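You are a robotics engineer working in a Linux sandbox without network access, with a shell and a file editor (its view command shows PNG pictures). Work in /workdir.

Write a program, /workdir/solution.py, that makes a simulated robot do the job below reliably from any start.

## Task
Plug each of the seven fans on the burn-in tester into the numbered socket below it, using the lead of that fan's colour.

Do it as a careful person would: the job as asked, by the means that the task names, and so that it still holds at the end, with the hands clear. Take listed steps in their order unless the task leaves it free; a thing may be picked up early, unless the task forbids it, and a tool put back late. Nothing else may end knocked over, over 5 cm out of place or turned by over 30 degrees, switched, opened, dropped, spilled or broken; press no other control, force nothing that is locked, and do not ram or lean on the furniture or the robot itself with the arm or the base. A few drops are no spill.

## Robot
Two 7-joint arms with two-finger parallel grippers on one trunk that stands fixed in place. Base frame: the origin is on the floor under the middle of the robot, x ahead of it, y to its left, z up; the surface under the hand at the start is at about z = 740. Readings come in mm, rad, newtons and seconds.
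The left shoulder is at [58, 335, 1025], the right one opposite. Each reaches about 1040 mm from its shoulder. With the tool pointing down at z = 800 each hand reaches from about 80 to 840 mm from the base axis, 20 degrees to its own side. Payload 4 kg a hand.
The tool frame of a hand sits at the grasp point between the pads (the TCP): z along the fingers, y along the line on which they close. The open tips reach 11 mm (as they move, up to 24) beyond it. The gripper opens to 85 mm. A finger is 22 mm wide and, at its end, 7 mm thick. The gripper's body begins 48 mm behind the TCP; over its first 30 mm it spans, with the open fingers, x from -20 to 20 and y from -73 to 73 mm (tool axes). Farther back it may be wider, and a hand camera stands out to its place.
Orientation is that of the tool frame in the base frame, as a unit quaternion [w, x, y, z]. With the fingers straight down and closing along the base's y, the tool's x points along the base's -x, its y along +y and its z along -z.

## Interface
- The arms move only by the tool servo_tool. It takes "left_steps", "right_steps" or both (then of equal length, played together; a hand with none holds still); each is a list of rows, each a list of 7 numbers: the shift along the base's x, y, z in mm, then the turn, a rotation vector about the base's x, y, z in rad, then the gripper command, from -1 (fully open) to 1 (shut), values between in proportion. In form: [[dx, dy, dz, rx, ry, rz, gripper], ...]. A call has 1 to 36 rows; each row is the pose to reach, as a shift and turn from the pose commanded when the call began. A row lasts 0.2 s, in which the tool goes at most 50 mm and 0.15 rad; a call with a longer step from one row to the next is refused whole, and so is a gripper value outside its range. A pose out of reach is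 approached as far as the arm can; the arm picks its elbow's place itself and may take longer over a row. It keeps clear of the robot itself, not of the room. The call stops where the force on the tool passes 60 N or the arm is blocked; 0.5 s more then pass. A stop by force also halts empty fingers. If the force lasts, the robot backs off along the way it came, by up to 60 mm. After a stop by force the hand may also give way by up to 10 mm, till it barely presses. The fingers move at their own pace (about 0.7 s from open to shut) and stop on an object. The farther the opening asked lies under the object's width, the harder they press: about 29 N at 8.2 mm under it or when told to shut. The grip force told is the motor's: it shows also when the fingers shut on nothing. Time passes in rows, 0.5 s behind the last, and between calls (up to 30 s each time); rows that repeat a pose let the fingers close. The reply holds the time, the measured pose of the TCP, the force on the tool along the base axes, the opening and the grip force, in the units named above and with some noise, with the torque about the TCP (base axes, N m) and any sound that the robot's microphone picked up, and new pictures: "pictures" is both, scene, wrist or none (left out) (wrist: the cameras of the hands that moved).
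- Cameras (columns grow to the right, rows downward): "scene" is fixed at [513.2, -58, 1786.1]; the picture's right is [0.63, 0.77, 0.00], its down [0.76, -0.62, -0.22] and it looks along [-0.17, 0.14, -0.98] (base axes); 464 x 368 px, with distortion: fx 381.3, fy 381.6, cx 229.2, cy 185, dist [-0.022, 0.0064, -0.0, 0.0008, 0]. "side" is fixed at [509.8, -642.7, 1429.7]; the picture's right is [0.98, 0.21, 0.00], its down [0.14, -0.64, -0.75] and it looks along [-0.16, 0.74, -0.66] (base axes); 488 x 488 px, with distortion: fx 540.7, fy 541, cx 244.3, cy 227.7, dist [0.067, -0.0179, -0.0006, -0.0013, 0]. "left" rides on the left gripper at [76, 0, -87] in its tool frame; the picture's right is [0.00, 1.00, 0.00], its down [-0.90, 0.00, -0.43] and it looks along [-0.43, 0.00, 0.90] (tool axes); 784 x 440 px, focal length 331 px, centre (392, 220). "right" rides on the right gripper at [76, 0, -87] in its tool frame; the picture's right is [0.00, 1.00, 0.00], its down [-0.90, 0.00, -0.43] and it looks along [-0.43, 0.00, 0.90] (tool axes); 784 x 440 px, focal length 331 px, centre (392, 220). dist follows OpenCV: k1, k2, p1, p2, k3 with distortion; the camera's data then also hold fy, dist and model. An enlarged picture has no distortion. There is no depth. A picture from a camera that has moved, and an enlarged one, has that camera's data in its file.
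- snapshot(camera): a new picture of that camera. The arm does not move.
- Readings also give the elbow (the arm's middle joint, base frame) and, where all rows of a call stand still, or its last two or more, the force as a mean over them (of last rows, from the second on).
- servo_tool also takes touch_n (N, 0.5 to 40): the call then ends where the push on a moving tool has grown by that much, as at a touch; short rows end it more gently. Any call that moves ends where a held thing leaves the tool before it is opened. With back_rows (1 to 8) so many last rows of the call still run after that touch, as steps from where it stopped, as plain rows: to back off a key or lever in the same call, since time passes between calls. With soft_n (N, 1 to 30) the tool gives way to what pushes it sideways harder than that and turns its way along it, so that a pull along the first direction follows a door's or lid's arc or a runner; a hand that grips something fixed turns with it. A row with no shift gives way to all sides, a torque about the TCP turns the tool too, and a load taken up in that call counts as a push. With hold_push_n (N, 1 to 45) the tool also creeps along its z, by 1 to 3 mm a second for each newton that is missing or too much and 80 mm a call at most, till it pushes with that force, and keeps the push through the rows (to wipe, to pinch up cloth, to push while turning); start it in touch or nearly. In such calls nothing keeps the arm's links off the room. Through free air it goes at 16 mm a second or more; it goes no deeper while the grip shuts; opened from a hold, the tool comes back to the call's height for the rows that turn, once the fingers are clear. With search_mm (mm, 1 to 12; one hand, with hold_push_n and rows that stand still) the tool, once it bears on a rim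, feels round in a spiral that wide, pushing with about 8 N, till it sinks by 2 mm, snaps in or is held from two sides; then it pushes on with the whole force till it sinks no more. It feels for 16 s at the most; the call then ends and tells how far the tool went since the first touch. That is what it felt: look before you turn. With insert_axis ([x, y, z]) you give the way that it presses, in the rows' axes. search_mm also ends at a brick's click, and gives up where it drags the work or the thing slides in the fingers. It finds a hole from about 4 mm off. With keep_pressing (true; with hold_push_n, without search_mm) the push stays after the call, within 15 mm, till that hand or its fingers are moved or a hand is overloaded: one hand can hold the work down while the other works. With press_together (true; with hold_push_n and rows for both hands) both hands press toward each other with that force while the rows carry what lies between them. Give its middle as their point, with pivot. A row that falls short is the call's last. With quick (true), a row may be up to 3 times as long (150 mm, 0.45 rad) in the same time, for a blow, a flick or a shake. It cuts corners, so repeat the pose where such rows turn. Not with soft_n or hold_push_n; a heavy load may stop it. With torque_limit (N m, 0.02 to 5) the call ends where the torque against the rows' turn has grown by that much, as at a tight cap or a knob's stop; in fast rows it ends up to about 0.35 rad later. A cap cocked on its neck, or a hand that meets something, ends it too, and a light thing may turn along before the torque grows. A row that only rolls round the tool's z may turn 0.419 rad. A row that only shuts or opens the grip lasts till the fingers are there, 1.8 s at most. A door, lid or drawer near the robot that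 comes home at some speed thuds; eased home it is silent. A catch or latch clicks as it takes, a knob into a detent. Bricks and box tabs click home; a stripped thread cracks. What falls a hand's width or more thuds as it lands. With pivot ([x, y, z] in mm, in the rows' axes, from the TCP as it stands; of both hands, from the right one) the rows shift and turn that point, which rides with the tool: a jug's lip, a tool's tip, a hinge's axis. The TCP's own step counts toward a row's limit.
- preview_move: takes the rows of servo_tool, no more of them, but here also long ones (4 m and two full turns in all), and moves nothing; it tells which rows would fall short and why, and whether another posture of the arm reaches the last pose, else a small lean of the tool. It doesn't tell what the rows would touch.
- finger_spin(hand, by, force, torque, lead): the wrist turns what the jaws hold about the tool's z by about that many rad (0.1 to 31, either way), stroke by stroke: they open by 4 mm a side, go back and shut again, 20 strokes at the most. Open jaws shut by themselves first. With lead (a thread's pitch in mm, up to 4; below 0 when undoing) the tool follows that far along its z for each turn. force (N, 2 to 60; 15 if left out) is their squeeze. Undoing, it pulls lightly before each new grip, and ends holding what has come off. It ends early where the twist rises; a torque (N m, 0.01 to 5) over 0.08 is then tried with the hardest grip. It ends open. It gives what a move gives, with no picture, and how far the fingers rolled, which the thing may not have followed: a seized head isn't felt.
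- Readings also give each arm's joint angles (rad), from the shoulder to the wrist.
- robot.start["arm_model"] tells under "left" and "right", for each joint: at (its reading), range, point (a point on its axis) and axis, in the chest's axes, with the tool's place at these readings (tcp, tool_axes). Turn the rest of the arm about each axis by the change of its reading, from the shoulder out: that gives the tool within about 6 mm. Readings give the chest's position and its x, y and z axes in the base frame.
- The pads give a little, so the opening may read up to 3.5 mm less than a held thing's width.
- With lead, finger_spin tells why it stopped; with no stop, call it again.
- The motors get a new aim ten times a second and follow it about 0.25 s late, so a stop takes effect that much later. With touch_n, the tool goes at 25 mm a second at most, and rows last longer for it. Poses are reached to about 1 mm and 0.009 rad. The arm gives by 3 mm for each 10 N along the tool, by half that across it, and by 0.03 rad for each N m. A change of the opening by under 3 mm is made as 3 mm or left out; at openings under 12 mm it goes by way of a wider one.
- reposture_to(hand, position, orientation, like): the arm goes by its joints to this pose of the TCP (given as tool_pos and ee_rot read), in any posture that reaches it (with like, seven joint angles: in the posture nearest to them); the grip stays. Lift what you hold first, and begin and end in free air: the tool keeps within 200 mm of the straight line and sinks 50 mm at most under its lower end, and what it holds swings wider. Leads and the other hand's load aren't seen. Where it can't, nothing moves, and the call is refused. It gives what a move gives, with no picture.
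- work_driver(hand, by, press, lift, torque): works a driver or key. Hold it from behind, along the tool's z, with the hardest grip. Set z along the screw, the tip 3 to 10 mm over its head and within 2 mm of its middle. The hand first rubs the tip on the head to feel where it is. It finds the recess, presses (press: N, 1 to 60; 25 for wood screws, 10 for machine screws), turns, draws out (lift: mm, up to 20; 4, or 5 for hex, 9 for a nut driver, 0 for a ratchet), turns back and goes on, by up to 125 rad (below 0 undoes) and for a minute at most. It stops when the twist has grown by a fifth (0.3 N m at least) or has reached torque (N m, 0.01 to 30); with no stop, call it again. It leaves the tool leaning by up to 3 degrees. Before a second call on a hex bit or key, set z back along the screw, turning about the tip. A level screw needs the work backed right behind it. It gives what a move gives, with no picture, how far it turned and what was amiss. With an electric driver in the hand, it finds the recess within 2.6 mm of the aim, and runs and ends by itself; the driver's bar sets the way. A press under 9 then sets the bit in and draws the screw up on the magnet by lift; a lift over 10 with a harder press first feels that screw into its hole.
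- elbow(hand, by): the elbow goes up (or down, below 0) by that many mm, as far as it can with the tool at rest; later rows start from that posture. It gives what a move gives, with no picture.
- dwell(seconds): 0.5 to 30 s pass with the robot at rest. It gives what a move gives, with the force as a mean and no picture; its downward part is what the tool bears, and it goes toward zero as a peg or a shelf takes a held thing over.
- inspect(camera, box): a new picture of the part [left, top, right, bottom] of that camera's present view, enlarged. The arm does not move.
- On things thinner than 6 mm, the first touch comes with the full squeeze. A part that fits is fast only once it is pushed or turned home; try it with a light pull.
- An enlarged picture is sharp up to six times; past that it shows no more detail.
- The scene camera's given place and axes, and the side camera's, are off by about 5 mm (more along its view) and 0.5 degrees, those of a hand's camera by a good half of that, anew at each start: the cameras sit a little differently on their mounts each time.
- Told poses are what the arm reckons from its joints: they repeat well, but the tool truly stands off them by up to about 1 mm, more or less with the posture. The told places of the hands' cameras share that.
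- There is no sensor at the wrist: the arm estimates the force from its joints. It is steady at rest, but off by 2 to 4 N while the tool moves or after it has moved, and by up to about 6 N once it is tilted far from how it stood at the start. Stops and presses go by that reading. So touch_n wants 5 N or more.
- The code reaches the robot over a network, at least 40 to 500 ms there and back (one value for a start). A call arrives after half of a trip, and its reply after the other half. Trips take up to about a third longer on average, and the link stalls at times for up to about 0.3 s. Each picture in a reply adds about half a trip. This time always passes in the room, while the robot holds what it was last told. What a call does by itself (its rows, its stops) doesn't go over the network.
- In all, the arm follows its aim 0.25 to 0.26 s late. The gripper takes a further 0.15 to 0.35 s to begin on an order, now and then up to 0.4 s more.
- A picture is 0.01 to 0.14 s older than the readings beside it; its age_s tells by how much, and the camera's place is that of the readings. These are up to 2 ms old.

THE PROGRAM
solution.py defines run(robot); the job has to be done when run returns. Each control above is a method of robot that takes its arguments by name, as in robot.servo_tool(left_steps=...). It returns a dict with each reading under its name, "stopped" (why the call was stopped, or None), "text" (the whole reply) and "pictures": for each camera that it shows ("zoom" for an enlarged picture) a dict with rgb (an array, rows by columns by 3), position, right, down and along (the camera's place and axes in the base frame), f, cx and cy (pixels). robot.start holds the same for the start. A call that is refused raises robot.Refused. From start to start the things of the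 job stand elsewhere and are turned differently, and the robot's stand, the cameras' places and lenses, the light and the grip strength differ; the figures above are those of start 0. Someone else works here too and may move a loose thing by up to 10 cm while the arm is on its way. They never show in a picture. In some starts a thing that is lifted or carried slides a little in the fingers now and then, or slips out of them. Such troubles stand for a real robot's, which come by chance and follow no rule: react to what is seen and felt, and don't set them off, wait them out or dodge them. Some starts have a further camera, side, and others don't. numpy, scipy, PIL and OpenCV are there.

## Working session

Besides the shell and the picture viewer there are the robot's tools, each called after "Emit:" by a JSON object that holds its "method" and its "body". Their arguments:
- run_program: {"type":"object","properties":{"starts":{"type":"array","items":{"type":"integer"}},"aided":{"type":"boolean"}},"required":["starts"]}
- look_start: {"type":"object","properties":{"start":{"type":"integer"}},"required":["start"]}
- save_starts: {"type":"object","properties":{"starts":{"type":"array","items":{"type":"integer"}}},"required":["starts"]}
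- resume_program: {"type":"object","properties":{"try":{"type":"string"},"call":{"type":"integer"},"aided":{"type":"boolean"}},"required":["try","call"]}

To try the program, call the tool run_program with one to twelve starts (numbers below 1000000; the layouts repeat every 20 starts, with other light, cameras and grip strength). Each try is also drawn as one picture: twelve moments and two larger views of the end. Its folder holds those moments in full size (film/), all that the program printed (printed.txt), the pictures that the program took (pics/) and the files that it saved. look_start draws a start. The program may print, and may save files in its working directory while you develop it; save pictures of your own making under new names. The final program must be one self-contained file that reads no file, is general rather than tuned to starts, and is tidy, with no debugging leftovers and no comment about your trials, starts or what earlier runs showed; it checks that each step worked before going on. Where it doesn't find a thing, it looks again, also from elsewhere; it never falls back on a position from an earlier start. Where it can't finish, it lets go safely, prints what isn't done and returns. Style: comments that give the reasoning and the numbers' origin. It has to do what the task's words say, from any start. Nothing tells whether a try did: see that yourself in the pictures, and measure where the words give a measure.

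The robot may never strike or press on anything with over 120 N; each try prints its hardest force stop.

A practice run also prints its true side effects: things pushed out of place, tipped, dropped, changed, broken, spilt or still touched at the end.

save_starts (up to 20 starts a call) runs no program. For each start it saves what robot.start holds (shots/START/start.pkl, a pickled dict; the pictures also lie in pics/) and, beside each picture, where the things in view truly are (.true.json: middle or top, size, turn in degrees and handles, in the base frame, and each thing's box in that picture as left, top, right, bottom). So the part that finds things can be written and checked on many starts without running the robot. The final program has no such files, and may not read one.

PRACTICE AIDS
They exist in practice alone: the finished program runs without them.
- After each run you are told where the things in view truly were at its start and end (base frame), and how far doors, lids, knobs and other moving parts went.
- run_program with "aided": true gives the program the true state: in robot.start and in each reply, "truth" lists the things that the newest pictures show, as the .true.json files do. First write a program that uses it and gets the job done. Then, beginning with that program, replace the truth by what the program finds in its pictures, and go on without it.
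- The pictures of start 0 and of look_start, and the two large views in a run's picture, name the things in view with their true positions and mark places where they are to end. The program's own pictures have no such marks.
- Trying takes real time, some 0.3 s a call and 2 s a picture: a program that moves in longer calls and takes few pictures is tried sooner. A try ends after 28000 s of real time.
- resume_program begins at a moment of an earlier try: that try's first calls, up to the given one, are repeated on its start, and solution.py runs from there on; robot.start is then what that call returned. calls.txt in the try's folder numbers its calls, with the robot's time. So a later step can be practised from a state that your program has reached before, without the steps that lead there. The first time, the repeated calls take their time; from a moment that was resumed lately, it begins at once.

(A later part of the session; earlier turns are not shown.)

View /workdir/v/a.png

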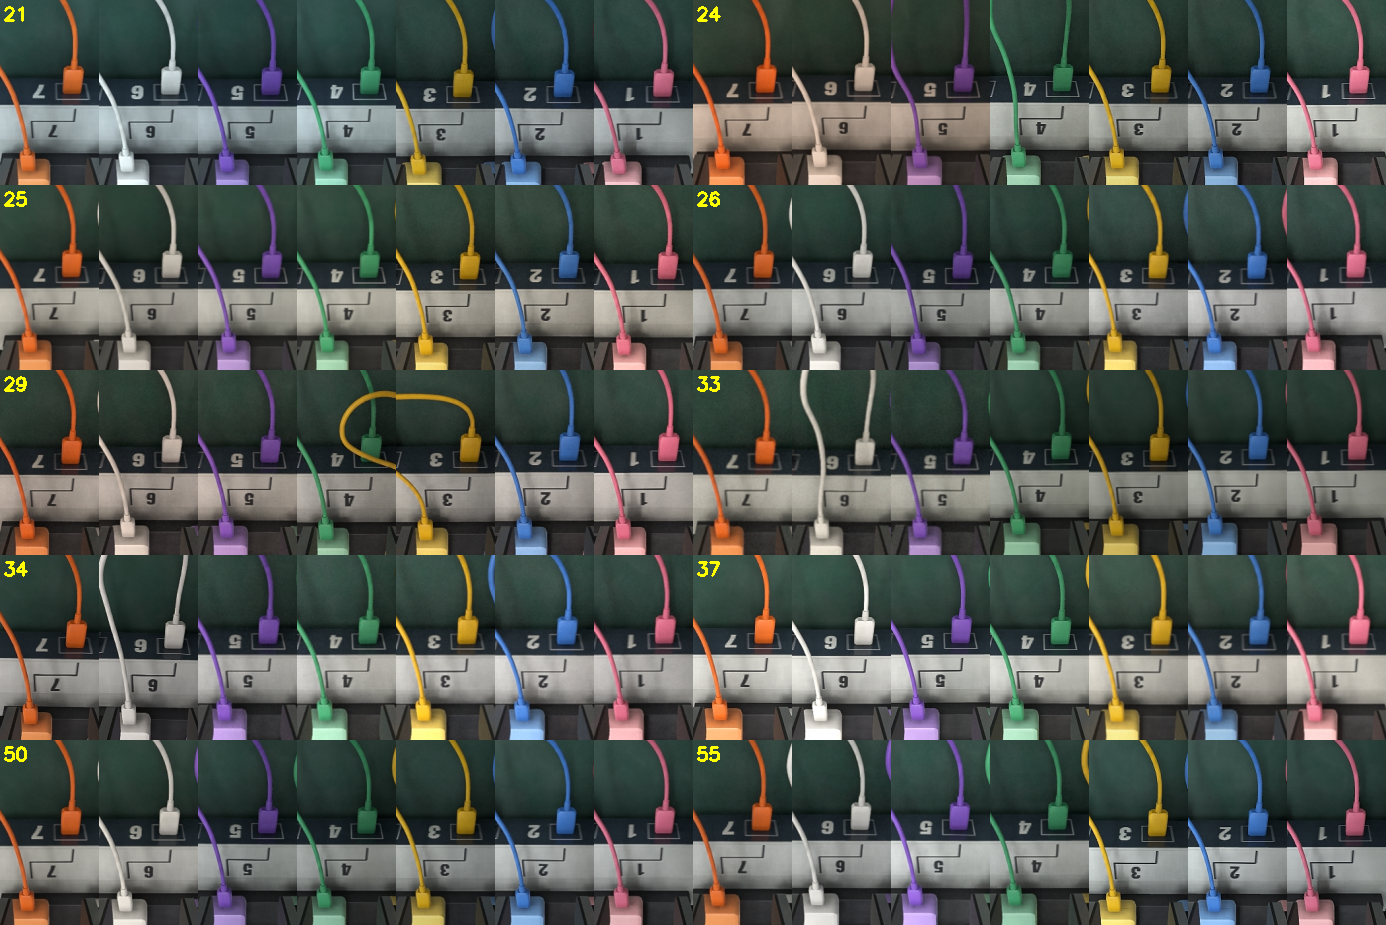

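```bash
cd /workdir && cat > pushes.py <<'E'
import re,sys,glob
for d in sorted(glob.glob('runs/'+sys.argv[1])):
    cur=[]
    for l in open(d+'/trace.txt'):
        if l.startswith('====='): head=l.strip(); cur=[]; held=''
        if l.startswith('held'): held=re.sub(r'\s+',' ',l.strip())
        if l.startswith('   push'):
            n=list(map(float,re.findall(r'-?\d+\.?\d*',l))); cur.append(f'{n[0]:.0f}:({n[1]:.1f},{n[2]:.1f},{n[3]:.1f})F({n[4]:.0f},{n[5]:.0f},{n[6]:.0f})'+('' if 'None' in l else '*'))
        if l.startswith('rest') and ('False' in l or (len(sys.argv)>2 and sys.argv[2] in head)): print(d[5:],head[10:40],held); print('   ',' '.join(cur)); print('   ',re.sub(r'\s+',' ',l))
E
python pushes.py 027_start34 'small plug of the white'; python pushes.py 027_start26 'wide plug of the blue'
```

```text
027_start34 small plug of the white lead r held 0.67 [ 0.07 0.41 0.45 -0. -0.01 0.01]
    7:(2.1,-0.3,0.5)F(-7,-3,3) 10:(2.2,-0.3,0.5)F(-11,-3,4) 13:(2.3,-0.2,0.5)F(-15,-5,5) 16:(2.5,-0.1,0.5)F(-21,-6,6) 19:(2.8,0.2,0.2)F(-25,-7,7) 22:(3.5,0.1,-0.6)F(-31,-8,7) 25:(5.2,0.4,-2.1)F(-32,-9,6)
    rest False [-4.2 -0.38 0.06 0. 0. 0. ] [ 0.19 -0.9 -0.9 ] 
027_start34 small plug of the white lead r held 0.61 [-0.07 0.34 0.13 -0. 0.01 -0. ]
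    7:(2.5,0.2,0.1)F(-10,-3,2) 10:(2.6,0.2,0.2)F(-14,-3,3) 13:(2.8,0.4,0.1)F(-20,-5,5) 16:(2.9,0.5,0.0)F(-24,-6,6) 19:(3.4,0.5,-0.5)F(-27,-7,6) 22:(3.8,0.9,-1.1)F(-30,-6,7) 25:(5.9,0.7,-2.3)F(-34,-6,5)
    rest False [-4.39 0.51 0.58 0. 0. 0. ] [-0.99 1.31 -1.2 ] 
027_start34 small plug of the white lead r held 0.61 [ 0.03 0.16 0.61 0. -0. 0.01]
    8:(3.7,0.3,-0.3)F(-9,-1,3) 11:(3.8,0.3,-0.3)F(-13,-1,4) 14:(4.0,0.3,-0.2)F(-20,-3,7) 17:(4.0,0.5,-0.4)F(-23,-4,7) 20:(4.2,0.7,-0.4)F(-27,-4,8) 23:(4.9,0.7,-0.7)F(-32,-4,7)
    rest False [-5.82 0.19 0.15 -0. -0. -0. ] [-0.7 -0.4 2. ] 
027_start34 small plug of the white lead r held 0.61 [ 0.05 0.35 0.48 -0. -0.01 0. ]
    8:(3.3,0.5,0.5)F(-11,-3,2) 11:(3.6,0.4,0.5)F(-15,-5,6) 14:(3.8,0.3,0.7)F(-21,-6,7) 17:(4.1,0.3,0.6)F(-24,-8,8) 20:(10.4,-0.5,-0.1)F(-16,-5,5)*
    rest True [ 0.18 -1.14 -0.16 0. -0. -0. ] [-0.81 -0.89 0.1 ] 
027_start26 wide plug of the blue lead lef held 1.0 [ 0.03 1.07 0.28 -0. -0.01 0. ]
    9:(4.6,0.3,-0.1)F(-10,1,2) 12:(12.1,0.5,-0.2)F(-3,0,-1) 15:(12.2,0.5,-0.2)F(-7,1,1) 18:(13.0,0.2,0.0)F(-12,2,2) 21:(13.9,0.4,0.0)F(-15,1,3) 24:(14.0,0.4,0.0)F(-20,2,4) 27:(14.0,0.4,0.0)F(-26,2,8) 30:(14.0,0.4,0.0)F(-32,3,10)
    rest False [ 2.17 0.02 0.78 -0.01 -0. -0. ] [-3.6 -0. -1.4] 
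027_start26 wide plug of the blue lead lef held 1.0 [ 0.05 0.9 0.29 -0. -0.01 0. ]
    10:(5.2,0.1,0.4)F(-10,0,3) 13:(7.0,0.2,0.6)F(-14,1,5) 16:(7.9,0.1,0.7)F(-17,2,7) 19:(12.1,0.2,0.7)F(-15,0,5)*
    rest True [-0.26 -0.33 0.77 -0.01 0. -0. ] [-4.6 -0.1 -0.5] 
```

```bash
cd /workdir && ls && wc -l src/*.py && cat src/a_head.py src/f_job.py
```

```text
ba0.pkl
ba0.py
ba1.pkl
ba1.py
best_018.py
best_022.py
build.py
crop.py
dev.py
drift.py
faults.py
fin.py
fitdims.py
held.py
jumps.py
looks.py
m2.py
mont.py
old_e_job.py
old_f_job_020.py
pics
pushes.py
runs
shots
show.sh
sol_021.py
solution.py
src
src_023
src_027
start0
sum.sh
t3.py
t_chk.py
t_chk2.py
t_cord.py
t_det.py
t_det2.py
t_follow.py
t_link.py
t_link2.py
t_plan.py
t_raised.py
t_raised2.py
t_top.py
tr.sh
tri.py
v
vis0.py
xlib.py
zl.py
   76 src/a_head.py
  197 src/b_view.py
  254 src/c_plug.py
  131 src/d_arm.py
  152 src/e_room.py
  505 src/f_job.py
   23 src/z_dev.py
 1338 total
"""Plug the seven fans of the burn-in tester into their sockets.

Only the hand cameras are used. All places are in the tester's frame, in mm:
the origin lies on the table under socket 4, x runs into the panel, y to the
left and z up.
"""
from contextlib import contextmanager
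from dataclasses import dataclass
from itertools import islice, product

import cv2
import numpy as np
from scipy.ndimage import gaussian_filter1d
from scipy.optimize import linear_sum_assignment
from scipy.sparse import coo_array
from scipy.sparse.csgraph import dijkstra
from scipy.spatial.transform import Rotation

# The tester, as triangulated from enlarged hand-camera pictures.
SOCKETS = np.array([[0.0, 240.0 - 80.0 * i, 30.0] for i in range(7)])
PORTS = SOCKETS + [49.6, -40.0, 52.0]   # each fan's port, above its socket
PANEL_TOP = 51.3                        # height of the panel's upper edge
PANEL_LENGTH, PANEL_MIDDLE = 600.0, -20.0
TABLE_Z = 740.0                         # base frame, from the robot's data sheet

# Hues of the leads and their fans in degrees; white has none.
HUES = {"pink": 346, "orange": 21, "yellow": 45, "green": 145,
        "blue": 214, "purple": 266, "white": None}

# The gripper, from its data sheet.
FULL_OPENING = 85.0
FINGER_WIDTH, FINGER_THICKNESS = 22.0, 7.5
TOOL_DOWN = np.diag([-1.0, 1.0, -1.0])  # fingers down, closing along y
FINGER_REACH = 24.0                     # tips beyond the TCP when nearly shut

# The hand cameras in the tool frame, from their data sheet.
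CAMERA_PLACE = np.array([76.0, 0.0, -87.0])
CAMERA_AXES = np.array([[0, 1, 0], [-0.90, 0, -0.43], [-0.43, 0, 0.90]])
CAMERA_FOCAL, CAMERA_CENTRE = 331.0, np.array([392, 220])


class Trouble(Exception):
    """A step did not work; the text says how that showed."""


def turn(yaw=0.0, pitch=0.0, roll=0.0):
    """Rotation matrix; a positive pitch lifts the x axis."""
    return Rotation.from_euler("ZYX", [yaw, -pitch, roll]).as_matrix()


def angles(rotation):
    """Yaw, pitch and roll of a rotation matrix, as `turn` takes them."""
    return Rotation.from_matrix(rotation).as_euler("ZYX") * [1, -1, 1]


def ramp(value, low, high):
    return np.clip((value - low) / (high - low), 0.0, 1.0)


def peak_offset(before, at, after):
    """Where a parabola through three evenly spaced values has its top."""
    return 0.5 * (before - after) / np.minimum(before - 2 * at + after, -1e-9)


def robust_solve(misses, x, prior, spread, rounds):
    """Gauss-Newton from x on misses given in standard deviations; outliers lose
    weight. The result is also held to `prior`, within about `spread`."""
    for _ in range(rounds):
        r = misses(x)
        jacobian = np.array([(misses(x + 1e-5 * e) - r) / 1e-5 for e in np.eye(len(x))])
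        weighted = jacobian / (1 + (r / 2) ** 2)
        x = x - np.linalg.solve(weighted @ jacobian.T + np.diag(spread ** -2.0),
                                weighted @ r + (x - prior) / spread ** 2)
    return x


# ----------------------------------------------------------------- the job

TRIES = 8           # failures in a row after which a lead is given up
UNLINKS = 3         # each round undoes one twist of two cords
STEPS = 120         # some four times what the job needs

SEARCH, SHIFT, SOCKET, PORT = range(4)      # the stages of a lead
FREE, MAKING_WAY, CROSSING = range(3)       # kinds of shifts, the most welcome first


@dataclass
class Shift:
    end: End
    spot: Plug
    rank: tuple     # the lower, the sooner


class Job:
    def __init__(self, robot):
        self.left, self.right = Arm(robot, "left"), Arm(robot, "right")
        self.busy = None    # the arm that is over the tester
        self.leads = []
        self.table = None       # the map of the last look
        self.just_seen = None   # the lead that it was aimed at, until something is touched

    @property
    def ends(self):
        return [end for lead in self.leads for end in lead.ends]

    # ---- arms

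    def park(self, arm):
        """Take a hand up and aside, where the other one has room."""
        place = (np.array([450, 430 * arm.sign, TABLE_Z + 270]) - arm.origin) @ arm.axes
        if arm.place[2] < place[2] - 100:
            arm.move(np.r_[arm.place[:2], place[2] - 100])
        arm.move(place, arm.axes.T)

    def use(self, arm):
        if self.busy not in (None, arm):
            self.park(self.busy)
        self.busy = arm
        return arm

    def arm_at(self, y):
        """The arm that works at this y; the other one makes way."""
        base_y = (self.left.origin + self.left.axes @ [0, y, 0])[1]
        return self.use(self.left if base_y > 40 else self.right)

    # ---- looking

    def survey(self):
        """Find the tester, calibrate both cameras on its holes and read the fans' colours."""
        for x, height in ((400, 320), (480, 380), (340, 380)):
            views = []
            for arm, y in ((self.left, 220), (self.right, -150)):
                arm.move(np.array([x, y, TABLE_Z + height]), turn(pitch=0.45), rest=2, pictures="wrist")
                views.append(arm.view())
            if found := find_panel_edge(views):
                break
        else:
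            raise Trouble("the tester was not found")
        log('edge', found) #D
        origin, yaw = found
        self.left.unwind()
        self.right.unwind()
        self.park(self.right)
        views = []
        for arm in (self.left, self.right):
            self.use(arm)
            pictures = []
            for aside in (0, -40, 40):
                arm.origin, arm.axes = origin, turn(yaw)
                # Near and far, turned and tilted: that tells the mount's errors from the tester's.
                for x, y, z, swing, pitch in ((-30, 160, 150, 0, 25), (-60, 120, 95, 20, 10), (-60, 120, 95, -20, 10),
                                              (-60, 60, 65, 0, 20), (-10, 40, 130, 0, 0)):
                    arm.move(np.array([x, (y + aside) * arm.sign, z]), turn(*np.radians([swing, pitch])),
                             rest=2, pictures="wrist")
                    pictures.append(arm.reply["pictures"][arm.side])
                mount, fitted_origin, fitted_yaw, count = adjust_camera(pictures, origin, yaw)
                log('calib', mount, fitted_origin, np.degrees(fitted_yaw), count) #D
                if count >= 18:     # five pictures show about 30 holes
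                    break
            else:
                raise Trouble(f"the {arm.side} camera did not show the sockets")
            origin, yaw = fitted_origin, fitted_yaw
            arm.mount, arm.origin, arm.axes = mount, origin, turn(yaw)
            views += [arm.view(picture) for picture in pictures]
        colours = fan_colours(views)
        log(colours) #D
        self.leads = [Lead(number, colour) for number, colour in enumerate(colours)]

    def look(self, x, y):
        """Look down at the table round a point and note the loose plugs and cords in view."""
        arm = self.arm_at(y)
        self.just_seen = None
        arm.travel(np.array([np.clip(x + 35, -130, -30), y, 180.0]), turn(pitch=-0.15), CLEAR, rest=1, pictures="wrist")
        self.table = Map(arm.view(), [end.home for end in self.ends if end.seated])
        for lead in self.leads:
            found = self.table.plugs(lead.colour, [end.kind for end in lead.loose]) if lead.loose else {}
            for end in lead.loose:
                if end.kind in found:
                    end.lying = found[end.kind]
                    end.near = end.lying.pose[:2]
                elif end.lying and self.table.covers(end.lying):
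                    end.lying = None
            if found and all(end.seated or end.kind in found for end in lead.ends):
                lead.cord = self.table.cord(lead.wide.plug, lead.small.plug)
        log('look', arm.side, x, y, ' '.join(f'{e.colour[:2]}{e.kind.name[0].upper()}({e.lying.pose[0]:.0f},{e.lying.pose[1]-e.hole[1]:.0f},{np.degrees(e.lying.pose[3]):.0f},q{e.lying.quality:.2f})' for e in self.ends if e.lying and not e.seated and self.table.covers(e.lying))) #D
        keep('over', picture=self.table.view.picture, mount=arm.mount, origin=arm.origin, axes=arm.axes, seated=[(e.colour, e.kind.name) for e in self.ends if e.seated]); sketch(self.table.view, [e.lying for e in self.ends if e.lying and not e.seated], 'look', [l.cord for l in self.leads if l.loose]) #D

    def find(self, *leads):
        """Look afresh for the leads' loose plugs: where they were last, then from other places."""
        ends = [end for lead in leads for end in lead.loose]
        for end in ends:
            end.lying = None
        x, y = np.mean([end.near for end in ends], axis=0)
        for along, across in ((0, 0), (25, -50), (-60, 50), (-30, -150), (-30, 150)):
            self.look(min(x, -90) + along, y + across)
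            if all(end.lying for end in ends):
                self.just_seen = leads[0]
                return
        raise Trouble("it was not seen on the table")

    # ---- planning

    def surroundings(self, end, own_cord=True):
        """Points of the hard things and of the cords that the fingers could meet at this plug."""
        hard = [other.bulk for other in self.ends if other is not end]
        cords = [lead.cord for lead in self.leads if lead.loose and (own_cord or end not in lead.ends)]
        return np.vstack([PANEL, *hard]), np.vstack([np.zeros((0, 3)), *cords])

    def best_spot(self, end, places):
        """The first of these places where the fingers have room to lay a plug, else the one
        with most; and that room."""
        hard, cords = self.surroundings(end, own_cord=False)
        spots = []
        for x, y in places:
            grip = next(grips(end.laid_at(x, y)))
            spots.append((min(grip.room(hard), 2 * ROOMY), min(grip.room(cords), CORD / 2), end.laid_at(x, y)))
        room, _, spot = max(spots, key=lambda rated: rated[:2], default=(0, 0, None))
        return spot, room

    def lane_spot(self, end, x):
        """A place for a plug before its hole, near x, and the room there."""
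        offsets = sorted(product(range(-30, 7, 6), range(-6, 7, 3)), key=lambda by: abs(by[0]) + 2 * abs(by[1]))
        return self.best_spot(end, np.add(offsets, [x, end.hole[1] + ASIDE * (end.kind is SMALL)]))

    def refuge(self, lead, end, other):
        """The nearest place for a plug outside the ground of the other leads, back or toward
        its own lane, and the room there."""
        side = np.sign(other.number - lead.number)
        offsets = sorted(product(range(-96, 13, 6), side * np.arange(0, 41, 4)), key=np.linalg.norm)

        def allowed(x, y):
            apart = y - lead.small.lying.pose[1] if end.kind is WIDE else lead.wide.lying.pose[1] - y
            # The arms don't reach the table nearer than 250 mm to the trunk's axis.
            return apart > 20 and (self.left.origin + self.left.axes @ [x, y, 0])[0] > 265 and all(
                neighbour.claims([x + along, y]) < -end.kind.width / 2 - CORD for along in (-12, 0, 12)
                for neighbour in self.leads if neighbour is not lead and neighbour.flat)

        places = (place for place in offsets + end.lying.pose[:2] if allowed(*place))
        return self.best_spot(end, islice(places, 8))

    def next_shift(self, lead):
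        """The next move of a lead's walk to its lane, or None.

        A carried plug drapes its cord over whatever it passes. If that lead lies on top of this
        one elsewhere, the two end up linked like a chain. So a lead waits until its ground is
        free of other plugs, and a plug that lies in the loop of a lead before it makes way.
        """
        if not lead.flat or lead.shifts >= SHIFTS:
            return None
        others = [other for other in self.leads if other is not lead and other.flat]
        blocked = any(lead.claims(end.lying.pose) > 0 for other in others for end in other.ends)
        options = []
        for end, x in lead.wishes():
            spot, room = self.lane_spot(end, x)
            crossing = blocked or any(other.claims(spot.pose) > -end.kind.width / 2 for other in others)
            options.append((end, spot, room, CROSSING if crossing else FREE))
        for end, other in product(lead.ends, others):
            behind = end.offset[0] < min(other.wide.offset[0], other.small.offset[0]) - 15
            if behind and other.claims(end.lying.pose) > 0 and other.wishes():
                options.append((end, *self.refuge(lead, end, other), MAKING_WAY))
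        shifts = []
        for end, spot, room, kind in options:
            if room >= ROOMY and np.linalg.norm(spot.pose[:2] - end.lying.pose[:2]) > 7:
                hard, cords = self.surroundings(end)
                grip = best_grip(end.lying, hard, cords)
                shifts.append(Shift(end, spot, (kind, -min(grip.room(hard), grip.room(cords) - CORD / 2, ROOMY))))
        return min(shifts, key=lambda shift: shift.rank, default=None)

    def link(self, lead):
        """Whether a lead and its left neighbour are hooked together like the links of a chain: each
        lies on the other somewhere. Returns them, first the one that is on top nearer to the plugs."""
        pair = self.leads[max(lead.number - 1, 0):lead.number + 1]
        if len(pair) < 2 or not all(one.flat for one in pair):
            return None
        covered = {one: self.table.underpasses(one.wide.plug, one.small.plug, other.colour)[:, 0]
                   for one, other in (pair, pair[::-1])}
        log('link', *[(one.colour, covered[one].round()) for one in pair]) #D
        if not all(map(len, covered.values())):
            return None
        return sorted(pair, key=lambda one: covered[one].max())

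    def urgency(self, lead):
        """When a lead's turn comes: its stage, then its place within that stage.

        Cords that stand out from the panel bar the fingers from the table below, so the leads
        are first sorted into their lanes while they lie flat. The wide plugs then go in from
        the right, as each draws its small plug toward the right neighbour. The small plugs
        come last, since their cords fill the room that the hand needs over the sockets.
        """
        if not all(end.lying for end in lead.loose):
            return SEARCH, 0, lead.number
        if shift := self.next_shift(lead):
            return SHIFT, *shift.rank, abs(lead.middle - self.table.view.place[1])
        return (PORT, 0, lead.number) if lead.wide.seated else (SOCKET, 0, -lead.number)

    def next_lead(self):
        def turn_of(lead):
            stage, kind, *order = self.urgency(lead)
            # A lead that keeps failing lets the others by; they may be what hinders it.
            return stage + lead.failures // 4, kind, lead.failures // 2, order

        return min((lead for lead in self.leads if lead.loose and lead.failures < TRIES), key=turn_of, default=None)

    # ---- handling

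    def measure_lying(self, arm, end):
        """Fit a loose plug in a close-up. A cord may hold it up, somewhere along the line of the last look."""
        seen, far = end.lying, self.table.view
        near = arm.close_up(seen.pose[:3], 160, 130)
        fits = [fit_plug([near], seen, [3, 3, 0.6, 0.2, 0.08, 0.15])]
        if fits[0].quality < SURE:
            fits += [fit_plug([near, far], raised(far, seen, height), [3, 3, 3, 0.3, 0.4, 0.6])
                     for height in (4, 8, 12, 17, 23, 30, 37)]
        plug = max(fits, key=lambda plug: plug.quality + 0.1 * (plug is fits[0]))
        log('hover', plug.quality, plug.pose, np.array([f.quality for f in fits[1:]]) if len(fits) > 1 else ''); sketch(near, plug, 'hover'); keep('hover', picture=near.picture, mount=arm.mount, origin=arm.origin, axes=arm.axes, guess=seen.pose, kind=end.kind.name, colour=end.colour) #D
        if plug.quality < GOOD:
            raise Trouble("it was not where it had been seen")
        return plug

    def pick(self, arm, end):
        """Measure a loose plug from close by and take it. Returns the grip."""
        grip = best_grip(end.lying, *self.surroundings(end), end.missed)
        arm.gap = grip.gap
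        arm.travel(np.r_[grip.place[:2], LOW], grip.rotation, LOW)
        arm.reach(grip.place + [0, 0, 40], grip.rotation, rest=1, touch_n=8)
        return self.grasp(arm, end, self.measure_lying(arm, end))

    def grasp(self, arm, end, plug):
        """Come down on a measured plug and shut the fingers. Returns the grip."""
        hard, cords = self.surroundings(end)
        grip = best_grip(plug, hard, cords, end.missed)
        end.missed.add(grip.number)
        log('grip', grip.number, (grip.place - plug.pose[:3]) @ grip.rotation, angles(grip.rotation), grip.gap, grip.firm, grip.room(hard), grip.room(cords)) #D
        arm.gap = grip.gap
        arm.reach(grip.place + [0, 0, 14], grip.rotation, touch_n=8)
        if not arm.move(grip.place, grip.rotation, touch_n=7, step=3):
            log('touched', arm.place - grip.place, arm.force) #D
            # From on top of a cord the pads still reach the plug.
            if arm.place[2] > grip.place[2] + CORD:
                raise Trouble("the fingers met something on their way down")
        opening = arm.set_gap(0)
        log('shut', opening, arm.place - grip.place, arm.force) #D
        if abs(opening - end.kind.width) > 1.5:
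            raise Trouble(f"the fingers shut to {opening:.1f} mm")
        # The fingers have drawn the plug into their middle and squared it.
        plug.pose[3] += np.arctan(np.tan(angles(arm.rotation)[0] - plug.pose[3]))
        plug.pose[:3] -= arm.rotation[:, 1] * ((plug.pose[:3] - arm.place) @ arm.rotation[:, 1])
        arm.hold(plug)
        end.missed.clear()
        return grip

    def carry_over(self, arm, pose, height):
        """Take the held plug to a pose by way of a level path at `height`, away from the panel."""
        now = arm.held.pose
        arm.carry(np.r_[min(now[0], -45), now[1], max(height, now[2]), now[3:]])
        arm.carry(np.r_[pose[:2], height, pose[3:]])
        if pose[2] != height:
            arm.carry(pose)

    def lay_down(self, arm, spot, high=False):
        """Lay the held plug on a spot, pointing at the panel as far as the wrist turns."""
        hand_yaw, yaw = angles(arm.rotation)[0], arm.held.pose[3]
        yaw += np.clip(hand_yaw - yaw, -MAX_YAW, MAX_YAW) - hand_yaw
        log('lay', spot.pose[:2], yaw) #D
        # At 20 mm the fingertips pass over other plugs; at 45 the cord does, and they clear seated ones.
        right, left = sorted([spot.pose[1], arm.held.pose[1]])
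        high |= any(lead.wide.seated and right - 22 < lead.wide.hole[1] < left + 22 for lead in self.leads)
        self.carry_over(arm, np.r_[spot.pose[:2], 20, yaw, 0, 0], 45 if high else 20)
        arm.move(arm.place + [0, 0, spot.pose[2] + 0.5 - arm.held.pose[2]], touch_n=6, step=3)
        arm.release()

    def plug_in(self, arm, end, trusting):
        kind = end.kind
        # The plug is measured over the dark table, where every colour shows.
        self.carry_over(arm, np.r_[-45, end.hole[1:], 0, 0, 0], max(end.hole[2], 45))
        guess = arm.held
        view = arm.close_up(guess.pose[:3], 130, 130)
        plug = fit_plug([view], guess, [0.7, 2, 3, 0.04, 0.06, 0.06], held=True)
        log('held', plug.quality, plug.pose - guess.pose); sketch(view, plug, 'held') #D
        keep('held', picture=view.picture, mount=arm.mount, origin=arm.origin, axes=arm.axes, guess=guess.pose, kind=kind.name, colour=guess.colour, place=arm.place, rotation=arm.rotation) #D
        if plug.quality > GOOD and np.linalg.norm(plug.pose[:3] - guess.pose[:3]) < 3:
            # From above, height and pitch show no better than they are known from the pick.
            plug.pose += (guess.pose - plug.pose) * [0, 0, 0.6, 0, 0.6, 0]
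            arm.hold(plug)
        elif not trusting:
            raise Trouble("it had slid in the fingers")
        before = end.home.pose - [kind.tip + 3, 0, 0, 0, 0, 0]
        arm.carry(before - [3, 0, 0, 0, 0, 0])
        arm.carry(before)
        self.push_home(arm, end)

    def push_home(self, arm, end):
        """Push the held plug straight into its hole until it snaps, and let it go."""
        start, way = arm.place, end.home.pose[0] - arm.held.pose[0]
        sent = 0
        # The arm gives 1.5 mm for each 10 N, so steps of 3 mm raise the push gently up to
        # the 30 N that the stiffest push fit takes.
        for by in [max(way - 2, 1)] + [3] * 7:
            arm.shift(np.array([by, 0, 0]), step=2)
            sent += by
            log('   push', sent, arm.place - start, arm.force, arm.reply.get('heard')) #D
            snapped = "snap" in (arm.reply.get("heard") or "")
            if snapped or arm.force[0] < -32 or not arm.holds():
                break
        # Take the strain off first, or the hand would jump at the panel as it opens.
        arm.shift(np.array([arm.place[0] - start[0] - sent, 0, 0]), step=3)
        log('rest', snapped, arm.held.pose - end.home.pose, arm.force) #D
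        if not snapped:
            arm.move(start + [min(way - end.kind.tip - 3, 0), 0, 0])
            raise Trouble("it did not snap in")
        arm.release()
        end.seated, end.lying = True, None

    @contextmanager
    def hand_for(self, end):
        """The arm that handles a plug. If that fails, it lays down what it still holds and opens."""
        arm = self.arm_at(self.leads[end.number].middle)
        self.just_seen = None
        try:
            yield arm
        except Trouble:
            log('failed', end, str(arm.reply['stopped'])[:70]) #D
            if arm.holds():
                try:
                    self.lay_down(arm, self.lane_spot(end, FRONT)[0])
                except Trouble:
                    log('let go') #D
                    arm.move(np.r_[arm.place[:2], FINGER_REACH + 2], touch_n=7)
            if arm.gap == 0:
                arm.release()
            raise

    # ---- the steps

    def move_plug(self, end, spot, high=False):
        with self.hand_for(end) as arm:
            log('=====', end, 'MOVE', arm.side, arm.reply['time']) #D
            self.pick(arm, end)
            self.lay_down(arm, spot, high)
        end.near = spot.pose[:2]

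    def seat_plug(self, end, trusting):
        with self.hand_for(end) as arm:
            log('=====', end, arm.side, arm.reply['time']) #D
            grip = self.pick(arm, end)
            if not grip.firm:
                end.missed.add(grip.number)
                raise Trouble("there was no room for a firm grip")
            self.plug_in(arm, end, trusting)

    def unlink(self, top, bottom):
        """Undo the link between two leads. Their inner plugs leapfrog; each leap takes one crossing out.

        The plugs go only sideways, since a push from the front would shove both leads along.
        The outer plugs make room for three slots, 33 mm apart; a finger needs 27.
        """
        def put(end, ys, leap=False):
            def step(_):
                if self.just_seen is not top:
                    self.find(top, bottom)
                x, y = end.lying.pose[:2]
                spot, _ = self.best_spot(end, product([np.clip(x, FRONT, FRONT + 8)], ys))
                if abs(spot.pose[1] - y) > 3:
                    self.move_plug(end, spot, high=leap)
                    self.find(top, bottom)

            if not any(self.attempt(step, self.leads[end.number]) for _ in range(3)):
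                raise Trouble("its cord could not be freed")

        side = np.sign(top.number - bottom.number)      # from the top lead to the other
        (upper, behind), (ahead, lower) = top.ends[::side], bottom.ends[::side]
        put(behind, behind.hole[1] - side * np.array([6, 3, 0]))
        put(ahead, ahead.hole[1] + side * np.array([8, 5, 2]))
        slots = np.linspace(behind.lying.pose[1], ahead.lying.pose[1], 5)[1:-1, None]
        put(upper, slots[0])
        put(lower, slots[1])
        put(upper, slots[2], leap=True)
        put(lower, slots[0])
        put(upper, slots[1])
        put(lower, slots[2], leap=True)
        put(upper, [upper.hole[1]])
        top.shifts = bottom.shifts = 0

    def work_on(self, lead):
        """Do one step with a lead: lay one of its plugs elsewhere, free its cord or plug it in."""
        expected = self.urgency(lead)[:2]
        if self.just_seen is not lead:
            self.find(lead)
        if self.urgency(lead)[:2] > expected:
            return      # the fresh look shows that its turn has not come yet
        if shift := self.next_shift(lead):
            self.move_plug(shift.end, shift.spot)
            lead.shifts += 1
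            lead.failures = 0
            self.find(lead)
        elif lead.unlinks < UNLINKS and (pair := self.link(lead)):
            # Left as it is, the first arch would hoist the other lead and leave its plug dangling.
            log('UNLINK', pair[0].colour, pair[1].colour) #D
            lead.unlinks += 1
            self.unlink(*pair)
        else:
            self.seat_plug(lead.loose[0], trusting=lead.failures % 3 == 2)
            lead.failures = 0

    def check(self, lead):
        """Look at a lead's socket and port and note which plugs are in; push home one that stands out."""
        post = np.array([-20, lead.middle, CLEAR])
        for end in lead.ends:
            arm = self.arm_at(lead.middle)
            self.just_seen = None
            if np.linalg.norm(arm.place - post) > 5:
                arm.travel(post, turn(pitch=0.35), CLEAR)
                arm.set_gap(40)
                keep('check', picture=arm.robot.snapshot(camera=arm.side)['pictures'][arm.side], number=lead.number) #D
            view = arm.close_up(end.home.pose[:3], 130, 130)
            plug = max((fit_plug([view], Plug(end.colour, end.kind, end.home.pose - [out, 0, 0, 0, 0, 0]), IN_HOLE)
                        for out in (0, 4, 8)), key=lambda plug: plug.quality)
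            out = end.home.pose[0] - plug.pose[0]
            keep('checkzoom', picture=view.picture, mount=arm.mount, origin=arm.origin, axes=arm.axes, colour=lead.colour, number=lead.number, kind=end.kind.name, seated=end.seated) #D
            # Against its fan, half of a small plug's outline is faint; an empty hole scores under 0.2.
            there = plug.quality > 0.35 and out < end.kind.tip + 1
            if (there and out < 2) != end.seated or there and out >= 2: log('CHECK', end, end.seated, plug.quality, out); sketch(view, plug, 'check') #D
            end.seated = there and out < 2
            if there:
                end.lying = None
            if there and not end.seated:
                with self.hand_for(end):
                    arm.gap = end.kind.width + 9
                    arm.move(np.r_[plug.pose[:2], CLEAR], turn())
                    self.grasp(arm, end, plug)
                    self.push_home(arm, end)

    def attempt(self, step, lead):
        """Run a step; returns whether it went without trouble."""
        try:
            step(lead)
        except Trouble as trouble:
            print(f"Trouble with the {lead.colour} lead: {trouble}.")
            log('TROUBLE', lead.colour, trouble) #D
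            lead.failures += 1
            return False
        return True

    def run(self):
        self.survey()
        for y in (-220, 0, 200):
            self.look(-90, y)
        for _ in range(STEPS):
            if lead := self.next_lead():
                if not self.attempt(self.work_on, lead):
                    # What went wrong may have pulled at the plugs round about.
                    for other in self.leads[max(lead.number - 1, 0):lead.number + 2]:
                        if other is lead or len(other.loose) < 2:
                            self.attempt(self.check, other)
            else:
                for lead in self.leads[::-1]:
                    self.attempt(self.check, lead)
                if not self.next_lead():
                    break

    def finish(self):
        """Take the hands away and tell how the job stands."""
        if self.busy:
            self.park(self.busy)
        undone = [str(end) for end in self.ends if not end.seated]
        log('END', undone, self.busy.reply['time']) #D
        if not self.leads:
            print("No fan is plugged in.")
        elif undone:
            print("Not plugged in:", "; ".join(undone) + ".")
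        else:
            print("All seven fans are plugged in.")


def run(robot):
    job = Job(robot)
    try:
        job.run()
    except Trouble as trouble:
        print(f"Stopped: {trouble}.")
    job.finish()
```

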